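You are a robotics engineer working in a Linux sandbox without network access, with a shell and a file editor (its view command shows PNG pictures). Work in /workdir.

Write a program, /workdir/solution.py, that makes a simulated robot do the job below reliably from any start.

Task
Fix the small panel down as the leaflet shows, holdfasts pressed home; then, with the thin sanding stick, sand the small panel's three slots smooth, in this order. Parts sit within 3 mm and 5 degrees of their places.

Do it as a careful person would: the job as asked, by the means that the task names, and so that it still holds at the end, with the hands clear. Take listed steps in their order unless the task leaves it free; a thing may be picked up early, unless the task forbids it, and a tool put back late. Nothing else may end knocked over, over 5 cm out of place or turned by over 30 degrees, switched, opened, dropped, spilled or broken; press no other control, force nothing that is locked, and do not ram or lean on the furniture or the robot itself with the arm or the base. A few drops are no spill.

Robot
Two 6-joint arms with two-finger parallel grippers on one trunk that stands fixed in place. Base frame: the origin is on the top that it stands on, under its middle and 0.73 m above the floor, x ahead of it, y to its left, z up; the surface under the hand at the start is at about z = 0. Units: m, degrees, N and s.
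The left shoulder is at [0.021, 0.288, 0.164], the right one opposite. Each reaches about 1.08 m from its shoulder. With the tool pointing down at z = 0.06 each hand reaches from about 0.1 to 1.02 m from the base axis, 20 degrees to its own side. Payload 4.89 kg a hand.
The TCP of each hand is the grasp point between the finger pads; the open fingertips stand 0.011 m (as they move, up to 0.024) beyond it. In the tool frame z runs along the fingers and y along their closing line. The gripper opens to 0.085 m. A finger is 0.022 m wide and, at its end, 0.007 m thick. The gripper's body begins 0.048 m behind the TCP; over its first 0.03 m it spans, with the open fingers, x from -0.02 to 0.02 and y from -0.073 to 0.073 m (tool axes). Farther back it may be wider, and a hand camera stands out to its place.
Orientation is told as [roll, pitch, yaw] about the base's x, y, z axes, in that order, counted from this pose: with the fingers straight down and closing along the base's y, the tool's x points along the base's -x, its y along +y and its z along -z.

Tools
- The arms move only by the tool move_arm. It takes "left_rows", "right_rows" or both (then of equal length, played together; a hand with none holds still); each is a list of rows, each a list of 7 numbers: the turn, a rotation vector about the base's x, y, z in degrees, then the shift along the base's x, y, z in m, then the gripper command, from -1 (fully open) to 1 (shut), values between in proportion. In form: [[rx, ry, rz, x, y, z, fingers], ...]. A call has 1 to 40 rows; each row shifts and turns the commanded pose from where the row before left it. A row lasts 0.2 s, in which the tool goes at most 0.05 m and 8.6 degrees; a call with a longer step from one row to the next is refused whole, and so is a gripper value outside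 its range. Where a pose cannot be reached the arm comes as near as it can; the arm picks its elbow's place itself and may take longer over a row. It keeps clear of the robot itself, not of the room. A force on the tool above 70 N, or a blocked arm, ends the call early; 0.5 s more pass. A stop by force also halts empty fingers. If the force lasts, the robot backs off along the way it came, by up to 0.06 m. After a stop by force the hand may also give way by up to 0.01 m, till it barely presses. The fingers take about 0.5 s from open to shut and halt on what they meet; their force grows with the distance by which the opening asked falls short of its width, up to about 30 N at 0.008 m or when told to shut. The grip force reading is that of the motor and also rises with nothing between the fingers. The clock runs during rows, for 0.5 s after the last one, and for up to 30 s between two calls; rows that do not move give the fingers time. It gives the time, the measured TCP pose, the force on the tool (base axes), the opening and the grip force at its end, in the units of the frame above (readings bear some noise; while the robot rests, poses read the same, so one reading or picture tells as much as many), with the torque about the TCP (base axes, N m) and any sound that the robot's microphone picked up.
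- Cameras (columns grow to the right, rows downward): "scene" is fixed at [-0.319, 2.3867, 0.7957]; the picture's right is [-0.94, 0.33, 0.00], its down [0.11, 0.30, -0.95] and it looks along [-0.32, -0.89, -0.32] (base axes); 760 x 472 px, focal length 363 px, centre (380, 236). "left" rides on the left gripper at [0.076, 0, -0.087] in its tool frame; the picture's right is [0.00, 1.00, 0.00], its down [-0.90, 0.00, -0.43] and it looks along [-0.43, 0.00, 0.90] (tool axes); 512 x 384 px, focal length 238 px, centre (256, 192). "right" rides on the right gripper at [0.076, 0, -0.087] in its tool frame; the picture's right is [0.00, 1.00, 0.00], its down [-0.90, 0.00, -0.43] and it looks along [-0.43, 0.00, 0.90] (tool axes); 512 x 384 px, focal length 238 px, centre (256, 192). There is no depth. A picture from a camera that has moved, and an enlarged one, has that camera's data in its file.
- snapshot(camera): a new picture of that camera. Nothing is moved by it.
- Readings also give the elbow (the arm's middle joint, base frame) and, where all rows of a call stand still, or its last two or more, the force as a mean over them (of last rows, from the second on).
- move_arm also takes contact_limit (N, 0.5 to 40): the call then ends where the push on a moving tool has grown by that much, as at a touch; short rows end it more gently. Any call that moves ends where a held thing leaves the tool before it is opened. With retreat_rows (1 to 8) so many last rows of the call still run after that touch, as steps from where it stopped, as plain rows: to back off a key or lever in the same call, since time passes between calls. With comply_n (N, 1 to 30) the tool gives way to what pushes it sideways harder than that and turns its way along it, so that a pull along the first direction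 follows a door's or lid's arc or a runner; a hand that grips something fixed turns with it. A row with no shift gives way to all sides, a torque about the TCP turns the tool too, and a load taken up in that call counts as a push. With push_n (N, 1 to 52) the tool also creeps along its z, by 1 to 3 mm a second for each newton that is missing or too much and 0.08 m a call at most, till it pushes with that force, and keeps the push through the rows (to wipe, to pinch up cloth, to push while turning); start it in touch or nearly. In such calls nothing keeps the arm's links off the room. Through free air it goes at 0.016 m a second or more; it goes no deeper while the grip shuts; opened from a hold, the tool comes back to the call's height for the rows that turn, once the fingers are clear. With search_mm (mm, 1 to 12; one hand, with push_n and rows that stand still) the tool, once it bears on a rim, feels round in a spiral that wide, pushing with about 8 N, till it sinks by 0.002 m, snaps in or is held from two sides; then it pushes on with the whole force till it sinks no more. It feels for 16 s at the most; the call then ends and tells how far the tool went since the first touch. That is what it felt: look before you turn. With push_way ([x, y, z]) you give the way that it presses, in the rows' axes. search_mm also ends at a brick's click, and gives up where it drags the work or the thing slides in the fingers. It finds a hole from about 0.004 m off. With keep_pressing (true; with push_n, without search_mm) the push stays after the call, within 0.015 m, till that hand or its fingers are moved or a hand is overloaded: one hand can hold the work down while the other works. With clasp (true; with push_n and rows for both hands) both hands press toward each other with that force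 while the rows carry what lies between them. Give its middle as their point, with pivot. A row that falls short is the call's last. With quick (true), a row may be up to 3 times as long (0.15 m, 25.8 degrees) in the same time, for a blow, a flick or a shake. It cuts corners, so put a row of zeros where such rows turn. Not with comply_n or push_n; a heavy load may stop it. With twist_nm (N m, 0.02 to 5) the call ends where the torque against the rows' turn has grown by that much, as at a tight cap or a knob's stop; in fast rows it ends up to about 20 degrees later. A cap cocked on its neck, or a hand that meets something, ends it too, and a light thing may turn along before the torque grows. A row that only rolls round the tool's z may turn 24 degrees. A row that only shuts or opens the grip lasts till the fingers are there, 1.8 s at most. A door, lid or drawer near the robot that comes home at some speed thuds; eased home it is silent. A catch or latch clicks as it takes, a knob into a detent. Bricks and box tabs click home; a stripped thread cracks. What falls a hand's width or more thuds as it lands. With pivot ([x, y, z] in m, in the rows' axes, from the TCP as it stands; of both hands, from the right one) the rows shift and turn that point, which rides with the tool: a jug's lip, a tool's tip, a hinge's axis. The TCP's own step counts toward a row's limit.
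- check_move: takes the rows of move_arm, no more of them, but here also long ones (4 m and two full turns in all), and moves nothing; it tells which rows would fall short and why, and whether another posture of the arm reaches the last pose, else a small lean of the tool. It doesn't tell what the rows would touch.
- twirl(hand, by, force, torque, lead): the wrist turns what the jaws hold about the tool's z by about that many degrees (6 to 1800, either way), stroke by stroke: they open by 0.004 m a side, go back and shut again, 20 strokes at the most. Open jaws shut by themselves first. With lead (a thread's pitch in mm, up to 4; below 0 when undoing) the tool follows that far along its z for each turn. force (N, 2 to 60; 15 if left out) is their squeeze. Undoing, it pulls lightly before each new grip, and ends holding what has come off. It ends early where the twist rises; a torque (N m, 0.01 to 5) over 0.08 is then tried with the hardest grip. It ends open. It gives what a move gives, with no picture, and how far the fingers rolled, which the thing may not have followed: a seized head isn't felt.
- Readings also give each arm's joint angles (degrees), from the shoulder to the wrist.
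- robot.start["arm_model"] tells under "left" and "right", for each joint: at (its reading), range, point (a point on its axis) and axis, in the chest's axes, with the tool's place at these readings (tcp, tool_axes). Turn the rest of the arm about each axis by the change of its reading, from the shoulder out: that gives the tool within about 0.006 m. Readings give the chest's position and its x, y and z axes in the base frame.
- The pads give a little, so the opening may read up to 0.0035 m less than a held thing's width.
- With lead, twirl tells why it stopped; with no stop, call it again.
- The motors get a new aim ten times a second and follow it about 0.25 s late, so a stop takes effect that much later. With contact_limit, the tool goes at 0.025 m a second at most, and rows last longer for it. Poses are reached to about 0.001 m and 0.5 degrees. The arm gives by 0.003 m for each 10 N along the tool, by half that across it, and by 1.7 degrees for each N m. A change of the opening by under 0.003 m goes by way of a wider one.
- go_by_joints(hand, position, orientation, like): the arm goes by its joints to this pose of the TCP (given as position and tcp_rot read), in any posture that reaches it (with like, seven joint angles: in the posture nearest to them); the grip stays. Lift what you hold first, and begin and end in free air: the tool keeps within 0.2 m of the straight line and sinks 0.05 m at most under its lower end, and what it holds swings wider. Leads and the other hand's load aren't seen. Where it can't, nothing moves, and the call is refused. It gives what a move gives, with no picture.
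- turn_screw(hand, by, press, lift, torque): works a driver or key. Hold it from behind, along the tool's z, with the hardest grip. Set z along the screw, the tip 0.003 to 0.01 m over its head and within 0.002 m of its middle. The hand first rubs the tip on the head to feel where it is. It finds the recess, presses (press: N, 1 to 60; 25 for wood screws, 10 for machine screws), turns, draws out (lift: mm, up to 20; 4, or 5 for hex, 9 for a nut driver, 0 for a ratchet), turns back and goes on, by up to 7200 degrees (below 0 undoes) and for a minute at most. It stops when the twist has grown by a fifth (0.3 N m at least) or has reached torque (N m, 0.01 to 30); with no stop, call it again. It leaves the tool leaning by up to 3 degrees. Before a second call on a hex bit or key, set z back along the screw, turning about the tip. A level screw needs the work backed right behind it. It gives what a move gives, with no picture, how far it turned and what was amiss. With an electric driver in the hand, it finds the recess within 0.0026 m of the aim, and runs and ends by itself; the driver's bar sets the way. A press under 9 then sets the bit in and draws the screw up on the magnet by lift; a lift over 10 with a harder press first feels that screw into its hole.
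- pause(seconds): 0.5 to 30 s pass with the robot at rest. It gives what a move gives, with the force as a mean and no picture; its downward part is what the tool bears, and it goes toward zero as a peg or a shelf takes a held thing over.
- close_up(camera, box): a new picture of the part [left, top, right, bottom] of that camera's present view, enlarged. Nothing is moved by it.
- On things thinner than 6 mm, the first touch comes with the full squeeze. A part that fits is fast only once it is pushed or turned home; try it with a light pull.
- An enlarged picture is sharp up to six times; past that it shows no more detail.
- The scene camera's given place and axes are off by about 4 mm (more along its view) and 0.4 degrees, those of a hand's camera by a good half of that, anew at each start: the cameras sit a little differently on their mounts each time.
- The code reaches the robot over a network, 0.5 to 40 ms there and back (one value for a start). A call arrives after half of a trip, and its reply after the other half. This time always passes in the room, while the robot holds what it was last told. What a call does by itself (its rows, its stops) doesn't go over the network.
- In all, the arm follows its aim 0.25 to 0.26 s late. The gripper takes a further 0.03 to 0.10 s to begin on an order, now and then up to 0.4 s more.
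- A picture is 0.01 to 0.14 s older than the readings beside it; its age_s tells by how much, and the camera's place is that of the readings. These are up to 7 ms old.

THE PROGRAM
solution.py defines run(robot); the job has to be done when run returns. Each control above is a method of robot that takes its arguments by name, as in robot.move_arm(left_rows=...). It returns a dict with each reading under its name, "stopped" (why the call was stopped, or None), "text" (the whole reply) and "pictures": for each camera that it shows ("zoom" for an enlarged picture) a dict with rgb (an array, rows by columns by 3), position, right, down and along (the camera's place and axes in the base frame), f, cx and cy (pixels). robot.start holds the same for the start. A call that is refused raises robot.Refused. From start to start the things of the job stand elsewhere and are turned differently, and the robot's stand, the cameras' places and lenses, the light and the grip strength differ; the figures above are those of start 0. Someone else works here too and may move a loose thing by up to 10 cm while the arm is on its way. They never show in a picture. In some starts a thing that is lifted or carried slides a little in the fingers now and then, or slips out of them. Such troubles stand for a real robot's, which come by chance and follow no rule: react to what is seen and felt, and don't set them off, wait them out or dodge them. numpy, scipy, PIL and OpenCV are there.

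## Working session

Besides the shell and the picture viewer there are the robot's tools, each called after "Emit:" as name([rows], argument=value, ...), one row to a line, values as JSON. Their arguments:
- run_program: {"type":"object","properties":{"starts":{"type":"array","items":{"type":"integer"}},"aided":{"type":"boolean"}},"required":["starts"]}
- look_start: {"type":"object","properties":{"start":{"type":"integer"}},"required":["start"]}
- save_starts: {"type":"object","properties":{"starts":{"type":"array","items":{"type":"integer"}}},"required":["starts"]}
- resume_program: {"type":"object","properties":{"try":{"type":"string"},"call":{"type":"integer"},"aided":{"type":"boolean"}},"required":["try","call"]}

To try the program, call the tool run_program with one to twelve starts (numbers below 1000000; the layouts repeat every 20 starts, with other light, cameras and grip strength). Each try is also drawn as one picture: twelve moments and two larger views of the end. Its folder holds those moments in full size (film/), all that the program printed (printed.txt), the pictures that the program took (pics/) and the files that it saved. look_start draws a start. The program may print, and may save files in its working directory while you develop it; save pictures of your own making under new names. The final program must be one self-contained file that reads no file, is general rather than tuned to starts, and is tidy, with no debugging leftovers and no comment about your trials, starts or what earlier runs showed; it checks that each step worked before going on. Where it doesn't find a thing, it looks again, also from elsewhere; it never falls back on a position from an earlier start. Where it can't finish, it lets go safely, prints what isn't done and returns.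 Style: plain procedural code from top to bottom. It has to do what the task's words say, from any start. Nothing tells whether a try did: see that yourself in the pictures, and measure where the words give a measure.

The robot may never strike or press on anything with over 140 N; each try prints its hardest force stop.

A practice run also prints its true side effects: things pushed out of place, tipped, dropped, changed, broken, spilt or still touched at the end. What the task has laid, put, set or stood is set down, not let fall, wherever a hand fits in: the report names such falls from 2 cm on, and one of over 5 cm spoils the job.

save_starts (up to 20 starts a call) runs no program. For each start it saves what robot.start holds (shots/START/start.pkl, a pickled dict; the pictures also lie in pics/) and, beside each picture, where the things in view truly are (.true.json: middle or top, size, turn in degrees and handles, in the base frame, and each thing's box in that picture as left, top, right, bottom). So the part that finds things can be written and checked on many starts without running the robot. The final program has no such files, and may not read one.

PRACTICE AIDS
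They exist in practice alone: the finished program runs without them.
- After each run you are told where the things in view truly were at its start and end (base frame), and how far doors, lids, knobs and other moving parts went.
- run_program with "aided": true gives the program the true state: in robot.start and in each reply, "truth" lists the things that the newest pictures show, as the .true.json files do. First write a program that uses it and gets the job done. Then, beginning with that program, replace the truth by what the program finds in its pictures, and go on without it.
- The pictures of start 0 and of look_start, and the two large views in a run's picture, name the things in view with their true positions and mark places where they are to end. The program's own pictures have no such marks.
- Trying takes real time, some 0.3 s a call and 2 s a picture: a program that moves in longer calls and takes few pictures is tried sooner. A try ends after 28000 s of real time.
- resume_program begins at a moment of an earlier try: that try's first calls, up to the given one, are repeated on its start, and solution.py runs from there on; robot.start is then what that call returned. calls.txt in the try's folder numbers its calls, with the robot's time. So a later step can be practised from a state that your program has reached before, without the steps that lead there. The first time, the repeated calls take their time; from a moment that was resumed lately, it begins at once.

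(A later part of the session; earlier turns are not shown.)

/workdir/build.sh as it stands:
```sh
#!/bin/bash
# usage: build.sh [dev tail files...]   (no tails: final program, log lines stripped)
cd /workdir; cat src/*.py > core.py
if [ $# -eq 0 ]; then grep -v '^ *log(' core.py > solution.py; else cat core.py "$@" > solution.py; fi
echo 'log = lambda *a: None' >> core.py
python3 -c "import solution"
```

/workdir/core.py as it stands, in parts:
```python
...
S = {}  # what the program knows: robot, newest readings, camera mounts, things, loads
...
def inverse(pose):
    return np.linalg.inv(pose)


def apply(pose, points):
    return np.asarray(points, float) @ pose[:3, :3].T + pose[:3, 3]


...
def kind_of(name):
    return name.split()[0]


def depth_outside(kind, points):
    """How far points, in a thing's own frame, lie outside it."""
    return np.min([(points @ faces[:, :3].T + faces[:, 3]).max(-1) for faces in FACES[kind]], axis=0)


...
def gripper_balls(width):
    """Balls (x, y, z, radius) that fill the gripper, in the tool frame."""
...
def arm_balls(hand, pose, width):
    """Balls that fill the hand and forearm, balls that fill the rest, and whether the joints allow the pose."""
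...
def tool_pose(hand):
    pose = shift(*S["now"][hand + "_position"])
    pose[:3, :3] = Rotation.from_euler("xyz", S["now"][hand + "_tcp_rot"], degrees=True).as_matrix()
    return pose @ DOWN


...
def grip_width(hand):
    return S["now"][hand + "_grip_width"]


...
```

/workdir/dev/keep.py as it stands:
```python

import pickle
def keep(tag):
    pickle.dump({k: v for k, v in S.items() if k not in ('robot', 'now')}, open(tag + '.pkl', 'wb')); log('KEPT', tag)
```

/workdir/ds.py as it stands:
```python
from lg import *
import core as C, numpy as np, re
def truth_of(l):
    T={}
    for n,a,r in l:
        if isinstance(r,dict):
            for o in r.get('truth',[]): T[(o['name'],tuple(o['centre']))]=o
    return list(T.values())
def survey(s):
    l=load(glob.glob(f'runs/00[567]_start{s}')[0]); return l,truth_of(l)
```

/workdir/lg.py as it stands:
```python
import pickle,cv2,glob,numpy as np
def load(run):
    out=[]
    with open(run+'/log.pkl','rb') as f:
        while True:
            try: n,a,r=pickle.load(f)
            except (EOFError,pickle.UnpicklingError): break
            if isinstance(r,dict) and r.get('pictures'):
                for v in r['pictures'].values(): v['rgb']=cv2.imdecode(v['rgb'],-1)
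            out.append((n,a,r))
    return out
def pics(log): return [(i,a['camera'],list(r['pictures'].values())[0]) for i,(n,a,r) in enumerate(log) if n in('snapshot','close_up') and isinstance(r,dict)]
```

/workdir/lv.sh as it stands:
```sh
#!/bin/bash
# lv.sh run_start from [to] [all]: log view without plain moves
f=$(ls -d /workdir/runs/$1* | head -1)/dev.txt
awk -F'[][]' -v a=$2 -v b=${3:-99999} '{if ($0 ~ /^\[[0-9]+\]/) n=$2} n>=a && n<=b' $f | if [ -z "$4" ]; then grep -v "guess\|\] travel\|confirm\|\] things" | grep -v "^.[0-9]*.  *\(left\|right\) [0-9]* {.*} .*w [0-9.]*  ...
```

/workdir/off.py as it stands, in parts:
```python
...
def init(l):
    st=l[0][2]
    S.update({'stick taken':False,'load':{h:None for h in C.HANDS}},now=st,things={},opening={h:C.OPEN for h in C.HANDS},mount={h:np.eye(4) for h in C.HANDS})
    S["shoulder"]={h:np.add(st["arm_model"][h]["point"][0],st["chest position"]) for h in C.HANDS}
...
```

Emit:
run_program(starts=[23,25,30,40,26,28,51,52,34,37,39,29], aided=true)

```text
start 23: the program ran to its end; ended at 1209 s after 788 calls; force stops 0; side effects: none; picture: runs/027_start23/film.png
truly, at the start (base frame, m): bearer block middle [0.222, -0.11, 0.032], turned -84.0 degrees; bearer block middle [0.117, -0.264, 0.032], turned 104.0 degrees; small panel middle [0.296, 0.461, 0.01], turned -38.0 degrees; holdfast middle [0.531, -0.392, 0.009], turned 88.0 degrees; thin sanding stick middle [0.511, -0.108, 0.108], turned 56.0 degrees; leaflet middle [0.654, 0.162, 0.133], turned -85.0 degrees; tool stand middle [0.487, -0.18, 0.025], turned -99.0 degrees; leaflet middle [0.644, -0.725, 0.133], turned -90.0 degrees
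truly, at the end (base frame, m): bearer block middle [0.315, 0.206, 0.057], turned 90.0 degrees; bearer block middle [0.315, -0.012, 0.057], turned -90.0 degrees; small panel middle [0.316, 0.098, 0.085], turned -90.0 degrees; holdfast middle [0.394, 0.197, 0.067], turned -92.0 degrees; holdfast middle [0.394, -0.002, 0.067], turned -91.0 degrees; thin sanding stick middle [0.511, -0.108, 0.108], turned 14.0 degrees
Trying again, because the right hand did not get through: DROPPED.
Trying again, because the right hand did not get through: DROPPED.
Trying again, because the left hand did not get through: DROPPED.
Trying again, because the right hand did not get through: DROPPED.
Trying again, because the right hand was stopped: DROPPED.
The panel is fixed down, its slots are smooth and the stick is back in its stand.

start 25: the program ran to its end; ended at 1396 s after 884 calls; force stops 0; side effects: none; picture: runs/027_start25/film.png
truly, at the start (base frame, m): bearer block middle [0.281, -0.125, 0.032], turned -92.0 degrees; bearer block middle [0.173, -0.287, 0.032], turned 54.0 degrees; small panel middle [0.439, 0.471, 0.01], turned 83.0 degrees; holdfast middle [0.507, 0.069, 0.009], turned 164.0 degrees; holdfast middle [0.568, -0.309, 0.009], turned 6.0 degrees; thin sanding stick middle [0.458, -0.149, 0.108], turned 65.0 degrees; leaflet middle [0.63, 0.058, 0.133], turned -86.0 degrees; tool stand middle [0.446, -0.224, 0.025], turned -90.0 degrees
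truly, at the end (base frame, m): bearer block middle [0.315, 0.206, 0.057], turned 90.0 degrees; bearer block middle [0.315, -0.012, 0.057], turned -90.0 degrees; small panel middle [0.315, 0.098, 0.085], turned -90.0 degrees; holdfast middle [0.394, 0.196, 0.067], turned -90.0 degrees; holdfast middle [0.394, -0.002, 0.067], turned -91.0 degrees; thin sanding stick middle [0.458, -0.148, 0.108], turned -27.0 degrees
Trying again, because the holdfast has slipped out of the fingers.
Trying again, because the right hand did not get through: stopped in row 7 (right hand): the held thing left the tool; the commanded pose is now the measured one.
Trying again, because the right hand did not get through: DROPPED.
Trying again, because the left hand did not get through: DROPPED.
Trying again, because the right hand was stopped: DROPPED.
Trying again, because the left hand did not get through: DROPPED.
The panel is fixed down, its slots are smooth and the stick is back in its stand.

start 30: the program ran to its end; ended at 1466 s after 1166 calls; force stops 0; side effects: none; picture: runs/027_start30/film.png
truly, at the start (base frame, m): bearer block middle [0.219, -0.103, 0.032], turned -89.0 degrees; bearer block middle [0.261, -0.331, 0.032], turned 164.0 degrees; small panel middle [0.374, 0.492, 0.01], turned 71.0 degrees; holdfast middle [0.456, -0.41, 0.009], turned 158.0 degrees; holdfast middle [0.604, -0.216, 0.009], turned -134.0 degrees; thin sanding stick middle [0.454, -0.155, 0.108], turned 64.0 degrees; leaflet middle [0.663, 0.164, 0.133], turned -92.0 degrees; leaflet middle [0.644, -0.725, 0.133], turned -90.0 degrees; tool stand middle [0.441, -0.229, 0.025], turned -91.0 degrees
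truly, at the end (base frame, m): bearer block middle [0.28, -0.154, 0.026], turned -89.0 degrees; bearer block middle [0.315, 0.206, 0.057], turned 90.0 degrees; small panel middle [0.374, 0.492, 0.01], turned 71.0 degrees; holdfast middle [0.456, -0.41, 0.009], turned 158.0 degrees; holdfast middle [0.604, -0.216, 0.009], turned -134.0 degrees; thin sanding stick middle [0.454, -0.155, 0.108], turned 64.0 degrees
Trying again, because the right hand did not get through: DROPPED.
Trying again, because the block is not between the fingers.
Trying again, because the block is not between the fingers.
Trying again, because the fingers did not get hold of the block.
Trying again, because the right hand did not get through: DROPPED.
Trying again, because the block is not where it was.
Trying again, because the block is not between the fingers.
Trying again, because the block is not where it was.
Trying again, because the block is not where it was.
Trying again, because the block does not go down onto its seat.
Trying again, because the block does not go down onto its seat.
Trying again, because the block does not go down onto its seat.
Trying again, because the block does not go down onto its seat.
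Trying again, because the block does not go down onto its seat.
Trying again, because the block does not go down onto its seat.
Trying again, because the block does not go down onto its seat.
Not done: putting the blocks on their pins, laying the panel on the blocks, pressing both holdfasts home, sanding the slots smooth.

start 40: the program ran to its end; ended at 1114 s after 724 calls; force stops 1, the hardest at 70 N; side effects: none; picture: runs/027_start40/film.png
truly, at the start (base frame, m): bearer block middle [0.234, -0.114, 0.032], turned -113.0 degrees; bearer block middle [0.297, -0.23, 0.032], turned -91.0 degrees; small panel middle [0.271, 0.441, 0.01], turned -68.0 degrees; holdfast middle [0.539, -0.067, 0.009], turned 161.0 degrees; thin sanding stick middle [0.482, -0.165, 0.108], turned -132.0 degrees; leaflet middle [0.576, 0.24, 0.133], turned -95.0 degrees; tool stand middle [0.515, -0.233, 0.025], turned -55.0 degrees
truly, at the end (base frame, m): bearer block middle [0.315, 0.206, 0.057], turned 90.0 degrees; bearer block middle [0.315, -0.012, 0.057], turned -90.0 degrees; small panel middle [0.316, 0.098, 0.085], turned -90.0 degrees; holdfast middle [0.394, -0.002, 0.067], turned -90.0 degrees; holdfast middle [0.394, 0.196, 0.067], turned -91.0 degrees; thin sanding stick middle [0.482, -0.165, 0.108], turned 52.0 degrees; leaflet middle [0.576, 0.24, 0.133], turned -95.0 degrees
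Trying again, because the left hand was stopped: stopped in row 5 (left hand): the held thing left the tool; the commanded pose is now the measured one.
Trying again, because the left hand did not get through: DROPPED.
Trying again, because the left hand was stopped: stopped in row 2 (left hand): the force on the tool passed its limit at 70 N (the readings are from after the stop); the commanded pose is now the measured one.
Trying again, because the right hand was stopped: DROPPED.
The panel is fixed down, its slots are smooth and the stick is back in its stand.

start 26: the program ran to its end; ended at 934 s after 596 calls; force stops 0; side effects: none; picture: runs/027_start26/film.png
truly, at the start (base frame, m): bearer block middle [0.14, -0.205, 0.032], turned -124.0 degrees; bearer block middle [0.268, -0.431, 0.032], turned -60.0 degrees; small panel middle [0.384, 0.376, 0.01], turned 110.0 degrees; holdfast middle [0.627, -0.196, 0.009], turned -167.0 degrees; holdfast middle [0.388, -0.436, 0.009], turned 130.0 degrees; thin sanding stick middle [0.467, -0.233, 0.108], turned -94.0 degrees; tool stand middle [0.455, -0.308, 0.025], turned -90.0 degrees; leaflet middle [0.652, 0.122, 0.133], turned -94.0 degrees
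truly, at the end (base frame, m): bearer block middle [0.315, -0.112, 0.057], turned -90.0 degrees; bearer block middle [0.315, 0.106, 0.057], turned 90.0 degrees; small panel middle [0.316, -0.002, 0.085], turned 90.0 degrees; holdfast middle [0.394, 0.096, 0.067], turned -91.0 degrees; holdfast middle [0.394, -0.101, 0.067], turned -91.0 degrees; thin sanding stick middle [0.467, -0.232, 0.108], turned -44.0 degrees; tool stand middle [0.455, -0.307, 0.025], turned -90.0 degrees
Trying again, because the right hand was stopped: DROPPED.
The panel is fixed down, its slots are smooth and the stick is back in its stand.

start 28: the program ran to its end; ended at 1204 s after 765 calls; force stops 0; side effects: none; picture: runs/027_start28/film.png
truly, at the start (base frame, m): bearer block middle [0.166, -0.276, 0.032], turned -138.0 degrees; small panel middle [0.293, 0.386, 0.01], turned -8.0 degrees; holdfast middle [0.577, -0.15, 0.009], turned 21.0 degrees; holdfast middle [0.4, -0.13, 0.009], turned 84.0 degrees; thin sanding stick middle [0.506, -0.178, 0.108], turned -9.0 degrees; leaflet middle [0.615, 0.236, 0.133], turned -87.0 degrees; tool stand middle [0.464, -0.241, 0.025], turned -115.0 degrees; leaflet middle [0.644, -0.725, 0.133], turned -90.0 degrees
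truly, at the end (base frame, m): bearer block middle [0.315, 0.206, 0.057], turned 90.0 degrees; bearer block middle [0.315, -0.012, 0.057], turned -90.0 degrees; small panel middle [0.316, 0.098, 0.085], turned -90.0 degrees; holdfast middle [0.394, -0.002, 0.067], turned -90.0 degrees; holdfast middle [0.394, 0.196, 0.067], turned -90.0 degrees; thin sanding stick middle [0.503, -0.179, 0.108], turned -7.0 degrees; tool stand middle [0.461, -0.242, 0.025], turned -114.0 degrees
Trying again, because the left hand did not get through: DROPPED.
Trying again, because the left hand did not get through: DROPPED.
Trying again, because the left hand did not get through: DROPPED.
Trying again, because the holdfast is not between the fingers.
Trying again, because the right hand did not get through: DROPPED.
The panel is fixed down, its slots are smooth and the stick is back in its stand.

start 51: the program ran to its end; ended at 1849 s after 804 calls; force stops 0; side effects: none; picture: runs/027_start51/film.png
truly, at the start (base frame, m): bearer block middle [0.312, -0.361, 0.032], turned -84.0 degrees; bearer block middle [0.355, -0.483, 0.032], turned -99.0 degrees; small panel middle [0.27, 0.248, 0.01], turned 173.0 degrees; holdfast middle [0.52, -0.128, 0.009], turned -38.0 degrees; holdfast middle [0.371, -0.309, 0.013], turned 95.0 degrees; thin sanding stick middle [0.517, -0.33, 0.108], turned 64.0 degrees; leaflet middle [0.675, -0.077, 0.133], turned -90.0 degrees; tool stand middle [0.504, -0.405, 0.025], turned -91.0 degrees
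truly, at the end (base frame, m): bearer block middle [0.304, -0.319, 0.039], turned -71.0 degrees; bearer block middle [0.315, 0.006, 0.057], turned 90.0 degrees; small panel middle [0.27, 0.248, 0.01], turned 173.0 degrees; holdfast middle [0.309, -0.5, 0.009], turned -93.0 degrees; holdfast middle [0.38, -0.332, 0.009], turned -71.0 degrees; thin sanding stick middle [0.517, -0.33, 0.108], turned 64.0 degrees; tool stand middle [0.504, -0.405, 0.025], turned -91.0 degrees; bobbin middle [0.437, 0.635, 0.01], turned -85.0 degrees; bobbin middle [0.348, 0.635, 0.01], turned -88.0 degrees; bobbin middle [0.259, 0.635, 0.01], turned -91.0 degrees
Trying again, because the right hand did not get through: DROPPED.
Trying again, because the right hand did not get through: DROPPED.
Trying again, because the fingers did not get hold of the block.
Trying again, because the right hand did not get through: DROPPED.
Trying again, because not found: holdfast.
Trying again, because not found: holdfast.
Trying again, because not found: holdfast.
Trying again, because not found: holdfast.
Trying again, because not found: holdfast.
Trying again, because not found: holdfast.
Trying again, because not found: holdfast.
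Not done: putting the blocks on their pins, laying the panel on the blocks, pressing both holdfasts home, sanding the slots smooth.

start 52: the program ran to its end; ended at 1316 s after 833 calls; force stops 0; side effects: none; picture: runs/027_start52/film.png
truly, at the start (base frame, m): bearer block middle [0.086, -0.132, 0.032], turned -122.0 degrees; bearer block middle [0.367, -0.322, 0.032], turned -170.0 degrees; small panel middle [0.326, 0.324, 0.01], turned -31.0 degrees; holdfast middle [0.228, -0.42, 0.009], turned -3.0 degrees; holdfast middle [0.396, -0.486, 0.009], turned -70.0 degrees; thin sanding stick middle [0.564, -0.23, 0.108], turned 52.0 degrees; leaflet middle [0.631, 0.106, 0.133], turned -86.0 degrees; leaflet middle [0.644, -0.825, 0.133], turned -90.0 degrees; tool stand middle [0.536, -0.3, 0.025], turned -103.0 degrees
truly, at the end (base frame, m): bearer block middle [0.315, -0.112, 0.057], turned -90.0 degrees; bearer block middle [0.315, 0.106, 0.057], turned 90.0 degrees; small panel middle [0.316, -0.002, 0.085], turned -90.0 degrees; holdfast middle [0.394, -0.102, 0.067], turned -91.0 degrees; holdfast middle [0.394, 0.096, 0.067], turned -91.0 degrees; thin sanding stick middle [0.565, -0.23, 0.108], turned 20.0 degrees; tool stand middle [0.536, -0.3, 0.025], turned -103.0 degrees
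Trying again, because the holdfast has slipped out of the fingers.
Trying again, because the left hand did not get through: DROPPED.
Trying again, because the right hand was stopped: DROPPED.
Trying again, because the right hand did not get through: DROPPED.
Trying again, because the left hand did not get through: stopped in row 15 (left hand): the held thing left the tool; the commanded pose is now the measured one.
The panel is fixed down, its slots are smooth and the stick is back in its stand.

start 34: the program ran to its end; ended at 1494 s after 989 calls; force stops 0; side effects: none; picture: runs/027_start34/film.png
truly, at the start (base frame, m): bearer block middle [0.185, -0.249, 0.032], turned 75.0 degrees; small panel middle [0.313, 0.466, 0.01], turned 173.0 degrees; holdfast middle [0.563, -0.299, 0.009], turned 157.0 degrees; holdfast middle [0.501, -0.014, 0.009], turned -15.0 degrees; thin sanding stick middle [0.457, -0.18, 0.108], turned 56.0 degrees; leaflet middle [0.661, 0.194, 0.133], turned -91.0 degrees; tool stand middle [0.434, -0.252, 0.025], turned -99.0 degrees; leaflet middle [0.644, -0.725, 0.133], turned -90.0 degrees
truly, at the end (base frame, m): bearer block middle [0.315, -0.012, 0.057], turned -90.0 degrees; bearer block middle [0.315, 0.206, 0.057], turned 90.0 degrees; small panel middle [0.316, 0.098, 0.085], turned 90.0 degrees; holdfast middle [0.394, 0.196, 0.067], turned -90.0 degrees; holdfast middle [0.394, -0.002, 0.067], turned -90.0 degrees; thin sanding stick middle [0.458, -0.179, 0.108], turned 38.0 degrees; tool stand middle [0.434, -0.251, 0.025], turned -99.0 degrees
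Trying again, because the right hand did not get through: DROPPED.
Trying again, because the right hand did not get through: DROPPED.
Trying again, because the right hand was stopped: stopped in row 2 (right hand): the arm was blocked (forearm on something outside); the commanded pose is now the measured one.
Trying again, because the right hand did not get through: DROPPED.
Trying again, because the fingers touched something on their way to the holdfast.
Trying again, because the right hand did not get through: DROPPED.
Trying again, because the left hand was stopped: DROPPED.
The panel is fixed down, its slots are smooth and the stick is back in its stand.

start 37: the program ran to its end; ended at 1073 s after 719 calls; force stops 0; side effects: none; picture: runs/027_start37/film.png
truly, at the start (base frame, m): bearer block middle [0.177, -0.119, 0.032], turned -87.0 degrees; bearer block middle [0.191, -0.27, 0.032], turned -49.0 degrees; small panel middle [0.349, 0.395, 0.01], turned 165.0 degrees; holdfast middle [0.5, -0.033, 0.009], turned -149.0 degrees; holdfast middle [0.639, -0.122, 0.009], turned 4.0 degrees; thin sanding stick middle [0.455, -0.163, 0.108], turned 64.0 degrees; leaflet middle [0.67, 0.195, 0.133], turned -89.0 degrees; tool stand middle [0.442, -0.238, 0.025], turned -91.0 degrees
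truly, at the end (base frame, m): bearer block middle [0.315, 0.206, 0.057], turned 90.0 degrees; bearer block middle [0.315, -0.012, 0.057], turned -90.0 degrees; small panel middle [0.316, 0.098, 0.085], turned 90.0 degrees; holdfast middle [0.394, -0.002, 0.067], turned -90.0 degrees; holdfast middle [0.394, 0.196, 0.067], turned -89.0 degrees; thin sanding stick middle [0.455, -0.162, 0.108], turned -85.0 degrees; tool stand middle [0.442, -0.237, 0.025], turned -91.0 degrees
Trying again, because the right hand did not get through: DROPPED.
Trying again, because the right hand did not get through: DROPPED.
Trying again, because the right hand did not get through: DROPPED.
Trying again, because the right hand did not get through: DROPPED.
The panel is fixed down, its slots are smooth and the stick is back in its stand.

start 39: the program ran to its end; ended at 1801 s after 876 calls; force stops 0; side effects: none; picture: runs/027_start39/film.png
truly, at the start (base frame, m): bearer block middle [0.258, -0.217, 0.032], turned -103.0 degrees; bearer block middle [0.2, -0.34, 0.032], turned 63.0 degrees; small panel middle [0.314, 0.327, 0.01], turned -162.0 degrees; holdfast middle [0.521, 0.034, 0.009], turned 9.0 degrees; holdfast middle [0.375, -0.45, 0.009], turned -30.0 degrees; thin sanding stick middle [0.555, -0.229, 0.108], turned 61.0 degrees; tool stand middle [0.538, -0.303, 0.025], turned -94.0 degrees; leaflet middle [0.664, 0.037, 0.133], turned -90.0 degrees
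truly, at the end (base frame, m): bearer block middle [0.315, -0.112, 0.057], turned -90.0 degrees; small panel middle [0.316, -0.003, 0.085], turned 90.0 degrees; holdfast middle [0.503, 0.303, 0.009], turned 0.0 degrees; holdfast middle [0.345, -0.286, 0.013], turned 141.0 degrees; thin sanding stick middle [0.555, -0.229, 0.108], turned 61.0 degrees; tool stand middle [0.538, -0.303, 0.025], turned -94.0 degrees
Trying again, because the right hand did not get through: DROPPED.
Trying again, because the left hand did not get through: DROPPED.
Trying again, because the left hand did not get through: DROPPED.
Trying again, because the right hand did not get through: DROPPED.
Trying again, because not found: holdfast.
Trying again, because not found: holdfast.
Trying again, because not found: holdfast.
Trying again, because not found: holdfast.
Trying again, because not found: holdfast.
Trying again, because not found: holdfast.
Trying again, because not found: holdfast.
Not done: pressing both holdfasts home, sanding the slots smooth.

start 29: the program ran to its end; ended at 1345 s after 887 calls; force stops 0; side effects: none; picture: runs/027_start29/film.png
truly, at the start (base frame, m): bearer block middle [0.262, -0.27, 0.032], turned -88.0 degrees; bearer block middle [0.3, -0.457, 0.032], turned 114.0 degrees; small panel middle [0.261, 0.356, 0.01], turned 74.0 degrees; holdfast middle [0.576, -0.316, 0.009], turned -159.0 degrees; holdfast middle [0.464, -0.485, 0.009], turned -95.0 degrees; thin sanding stick middle [0.467, -0.233, 0.108], turned 65.0 degrees; leaflet middle [0.621, 0.034, 0.133], turned -99.0 degrees; leaflet middle [0.644, -0.825, 0.133], turned -90.0 degrees; tool stand middle [0.455, -0.308, 0.025], turned -90.0 degrees
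truly, at the end (base frame, m): bearer block middle [0.315, 0.106, 0.057], turned 90.0 degrees; bearer block middle [0.315, -0.112, 0.057], turned -90.0 degrees; small panel middle [0.316, -0.002, 0.085], turned -90.0 degrees; holdfast middle [0.394, 0.096, 0.067], turned -90.0 degrees; holdfast middle [0.394, -0.102, 0.067], turned -90.0 degrees; thin sanding stick middle [0.472, -0.234, 0.108], turned -168.0 degrees; tool stand middle [0.457, -0.308, 0.025], turned -92.0 degrees
Trying again, because the right hand did not get through: DROPPED.
Trying again, because the right hand did not get through: DROPPED.
Trying again, because the left hand did not get through: DROPPED.
Trying again, because the right hand did not get through: DROPPED.
Trying again, because the left hand did not get through: stopped in row 9 (left hand): the held thing left the tool; the commanded pose is now the measured one.
Trying again, because the left hand did not get through: stopped in row 8 (left hand): the held thing left the tool; the commanded pose is now the measured one.
The panel is fixed down, its slots are smooth and the stick is back in its stand.
```

```bash
cd /workdir; cp -r src src_old7; ./build.sh dev/keep.py dev/rec.py; n=$(grep -m1 "passed its limit" runs/027_start40/dev.txt | sed 's/^\[\([0-9]*\)\].*/\1/'); ./lv.sh 027_start40 $((n-32)) $((n+3)) | cut -c1-250; echo; n=$(grep -m1 "arm was blocked" runs/027_start34/dev.txt | sed 's/^\[\([0-9]*\)\].*/\1/'); ./lv.sh 027_start34 $((n-28)) $((n+8)) | cut -c1-280
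```

```text
[321] in hand holdfast 2 0.95 [-0.5092, 0.1875, -0.0384], [-0.0003, -0.001 , -0.0003]
[327] in hand holdfast 2 0.88 [-0.7872, -0.3297, 0.2249], [ 0.0004, -0.0011, -0.0002]
[333] left 10 {'contact_limit': 4.0} [0.4151 0.1965 0.1266] F [ 0.3 0.7 -0.1] w 0.014 ["stopped in row 7 left hand: contact's line, as far along as the tool got"]
[333] lowered [-0.1889, 0.2358, 0.1323], [0.0005, 0.0004, 0.0017]
[338] check holdfast 2 0.97 [ 0.7464, -1.9002, -0.2926], [0.0008, 0.0017, 0.0015]
[346] left 7 {'contact_limit': 4.0} [0.4116 0.1953 0.153 ] F [-0.2 0.3 0.1] w 0.0 ['heard: snap', "stopped in row 5 left hand: contact's line, as far along as the tool got"]
[349] left 4 {} [0.4124 0.195 0.1524] F [ 0.6 -0.5 1.5] w 0.0 ['stops so far: 1, the hardest at 70 N', 'stopped in row 2 left hand: the force on the tool passed its limit at 70 N the readings are from after the stop']
[349] TROUBLE the left hand was stopped: stopped in row 2 left hand: the force on the tool passed its limit at 70 N the readings are from after the stop
[350] left 4 {} [0.4124 0.195 0.1524] F [ 0.5 0.1 -0.7] w 0.0249 ['stops so far: 1, the hardest at 70 N']

[358] left 4 {'contact_limit': 6.0} [0.4145 0.1961 0.1245] F [0.6 4.3 0.2] w 0.0139 ["stopped in row 2 left hand: contact's line, as far along as the tool got"]
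[363] check holdfast 0.96 [0.5342, 0.0126, 0.3212], [0. , 0.0009, 0.0003]
[363] seated [ 0.1463, 0.558 , -0.27 ], [-0.0005, -0.0002, 0.0006]
[363] STEP 'set_holdfast', 
[363] grasp 'holdfast 2', 'right', [ 0., 0., -1.], [-0.0026, 0.0213, 0.077 ], 0.024 -0.0049
[371] check holdfast 2 0.87 [0. , 0.0006, 0.2074], [0.0004, 0.0009, 0. ]
[378] right 22 {'contact_limit': 4.0} [0.4848 0.0085 0.0246] F [-0.2 -0.2 -0.4] w 0.0237 ['the right forearm leant on something, up to 21 N']
[379] right 3 {} [0.4842 0.009 0.0252] F [-0.9 0.7 0.4] w 0.0237 ['the right forearm leant on something, up to 52 N', 'hardest press of base, trunk or arm so far: 52 N']
[380] right 3 {} [0.4839 0.0088 0.0264] F [ 0.7 -0.2 0.3] w 0.0237 ['the right forearm leant on something, up to 77 N', 'hardest press of base, trunk or arm so far: 76 N', 'stops so far: 1', 'stopped in row 2 right hand:
[380] TROUBLE the right hand was stopped: stopped in row 2 right hand: the arm was blocked forearm on something outside
[381] left 4 {} [0.397 0.4807 0.4023] F [ 0.5 -0.6 0.9] w 0.085 ['the right forearm leant on something, up to 12 N', 'hardest press of base, trunk or arm so far: 76 N', 'stops so far: 1']
[382] right 4 {} [0.4858 0.0093 0.0269] F [6.4 1.5 2.7] w 0.0327 ['the right forearm leant on something, up to 24 N', 'hardest press of base, trunk or arm so far: 76 N', 'stops so far: 1']
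[385] right 20 {'contact_limit': 15.0} [0.4815 0.0086 0.115 ] F [ 0.7 -0.1 0.3] w 0.0335 ['the right forearm leant on something, up to 7 N', 'hardest press of base, trunk or arm so far: 76 N', 'stops so far: 1']
[386] right 4 {} [0.4814 0.0087 0.1149] F [-0.2 -0.7 0.7] w 0.0849 ['hardest press of base, trunk or arm so far: 76 N', 'stops so far: 1']
[388] right 20 {} [ 0.3964 -0.48 0.4011] F [-0.5 -0.4 0. ] w 0.0849 ['hardest press of base, trunk or arm so far: 76 N', 'stops so far: 1']
```

```bash
cd /workdir; ./lv.sh 027_start40 334 350 all | cut -c1-200; cat > t45.py <<'EOF'
from off import *
import sys
for a in sys.argv[1:]:
    run,i,h=a.split(':'); i=int(i); l=load('runs/'+run); init(l)
    j=max(k for k in range(i) if isinstance(l[k][2],dict) and 'S' in l[k][2]); S.update(l[j][2]['S']); S['now']=l[i][2]
    p=C.tool_pose(h); o,inn,ok=C.arm_balls(h,p,C.grip_width(h)); n0=len(C.gripper_balls(.02)); print(a,l[i][2][h+'_joint angles'],'elbow',l[i][2][h+'_elbow'],o[-1])
    for n,q in S['things'].items():
        d=C.depth_outside(C.kind_of(n),C.apply(C.inverse(q),o[n0:,:3]))-o[n0:,3]
        if d.min()<0.06: print('  ',n,q[:3,3],'ball',d.argmin(),o[n0+d.argmin()],round(d.min(),3))
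    print([(t['name'],t['centre'],t['yaw'],t['tilt']) for t in l[i][2].get('truth',[]) if 'stick' in t['name'] or 'stand' in t['name']])
EOF
python3 t45.py 027_start34:379:right 018_start14:371:right
```

```text
[334] left 4 {} [0.4152 0.1965 0.1266] F [ 0.3 -0.2 -0.1] w 0.0361 
[336] left 10 {} [0.4152 0.1944 0.2165] F [ 0. 0.2 -0.9] w 0.0361 
[338] check holdfast 2 0.97 [ 0.7464, -1.9002, -0.2926], [0.0008, 0.0017, 0.0015]
[339] left 4 {} [0.4151 0.1944 0.2164] F [-0.8 0.7 0.3] w 0.0 
[341] left 5 {} [0.4146 0.1978 0.1647] F [-1.1 -0.4 0. ] w 0.0 
[342] left 3 {} [0.4117 0.1953 0.1644] F [-0.1 0. -0.4] w 0.0 
[343] left 3 {} [0.4134 0.1947 0.1638] F [ 0.1 -0.4 -0.3] w 0.0 
[344] left 3 {} [0.4121 0.1952 0.1648] F [ 0. -0.3 0.1] w 0.0 
[346] left 7 {'contact_limit': 4.0} [0.4116 0.1953 0.153 ] F [-0.2 0.3 0.1] w 0.0 ['heard: snap', "stopped in row 5 left hand: contact's line, as far along as the tool got"]
[347] left 10 {'push_n': 30} [0.4121 0.1951 0.1523] F [-8.1 2.5 29.2] w 0.0 
[349] left 4 {} [0.4124 0.195 0.1524] F [ 0.6 -0.5 1.5] w 0.0 ['stops so far: 1, the hardest at 70 N', 'stopped in row 2 left hand: the force on the tool passed its limit at 70 N the readings are from
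[349] TROUBLE the left hand was stopped: stopped in row 2 left hand: the force on the tool passed its limit at 70 N the readings are from after the stop
[350] left 4 {} [0.4124 0.195 0.1524] F [ 0.5 0.1 -0.7] w 0.0249 ['stops so far: 1, the hardest at 70 N']
027_start34:379:right [32.5, 28.5, 0.0, 105.3, 134.3, 90.1, -43.3] elbow [0.2283, -0.3061, 0.5351] [ 0.2311 -0.3107  0.5374  0.042 ]
   stick [ 0.4578 -0.1797  0.0088] ball 8 [ 0.4766 -0.1694  0.2662  0.044 ] 0.013
[('thin sanding stick', [0.456, -0.18, 0.108], 18.0, 90), ('tool stand', [0.434, -0.252, 0.025], -99.0, 0)]
018_start14:371:right [32.0, 28.8, 0.0, 104.5, 132.2, 89.2, -43.7] elbow [0.232, -0.3059, 0.5366] [ 0.2336 -0.3114  0.5363  0.042 ]
   stick [ 0.4568 -0.181   0.009 ] ball 8 [ 0.4829 -0.1711  0.2681  0.044 ] 0.015
[('thin sanding stick', [0.456, -0.179, 0.108], -104.0, 90), ('tool stand', [0.431, -0.251, 0.025], -101.0, 0)]
```

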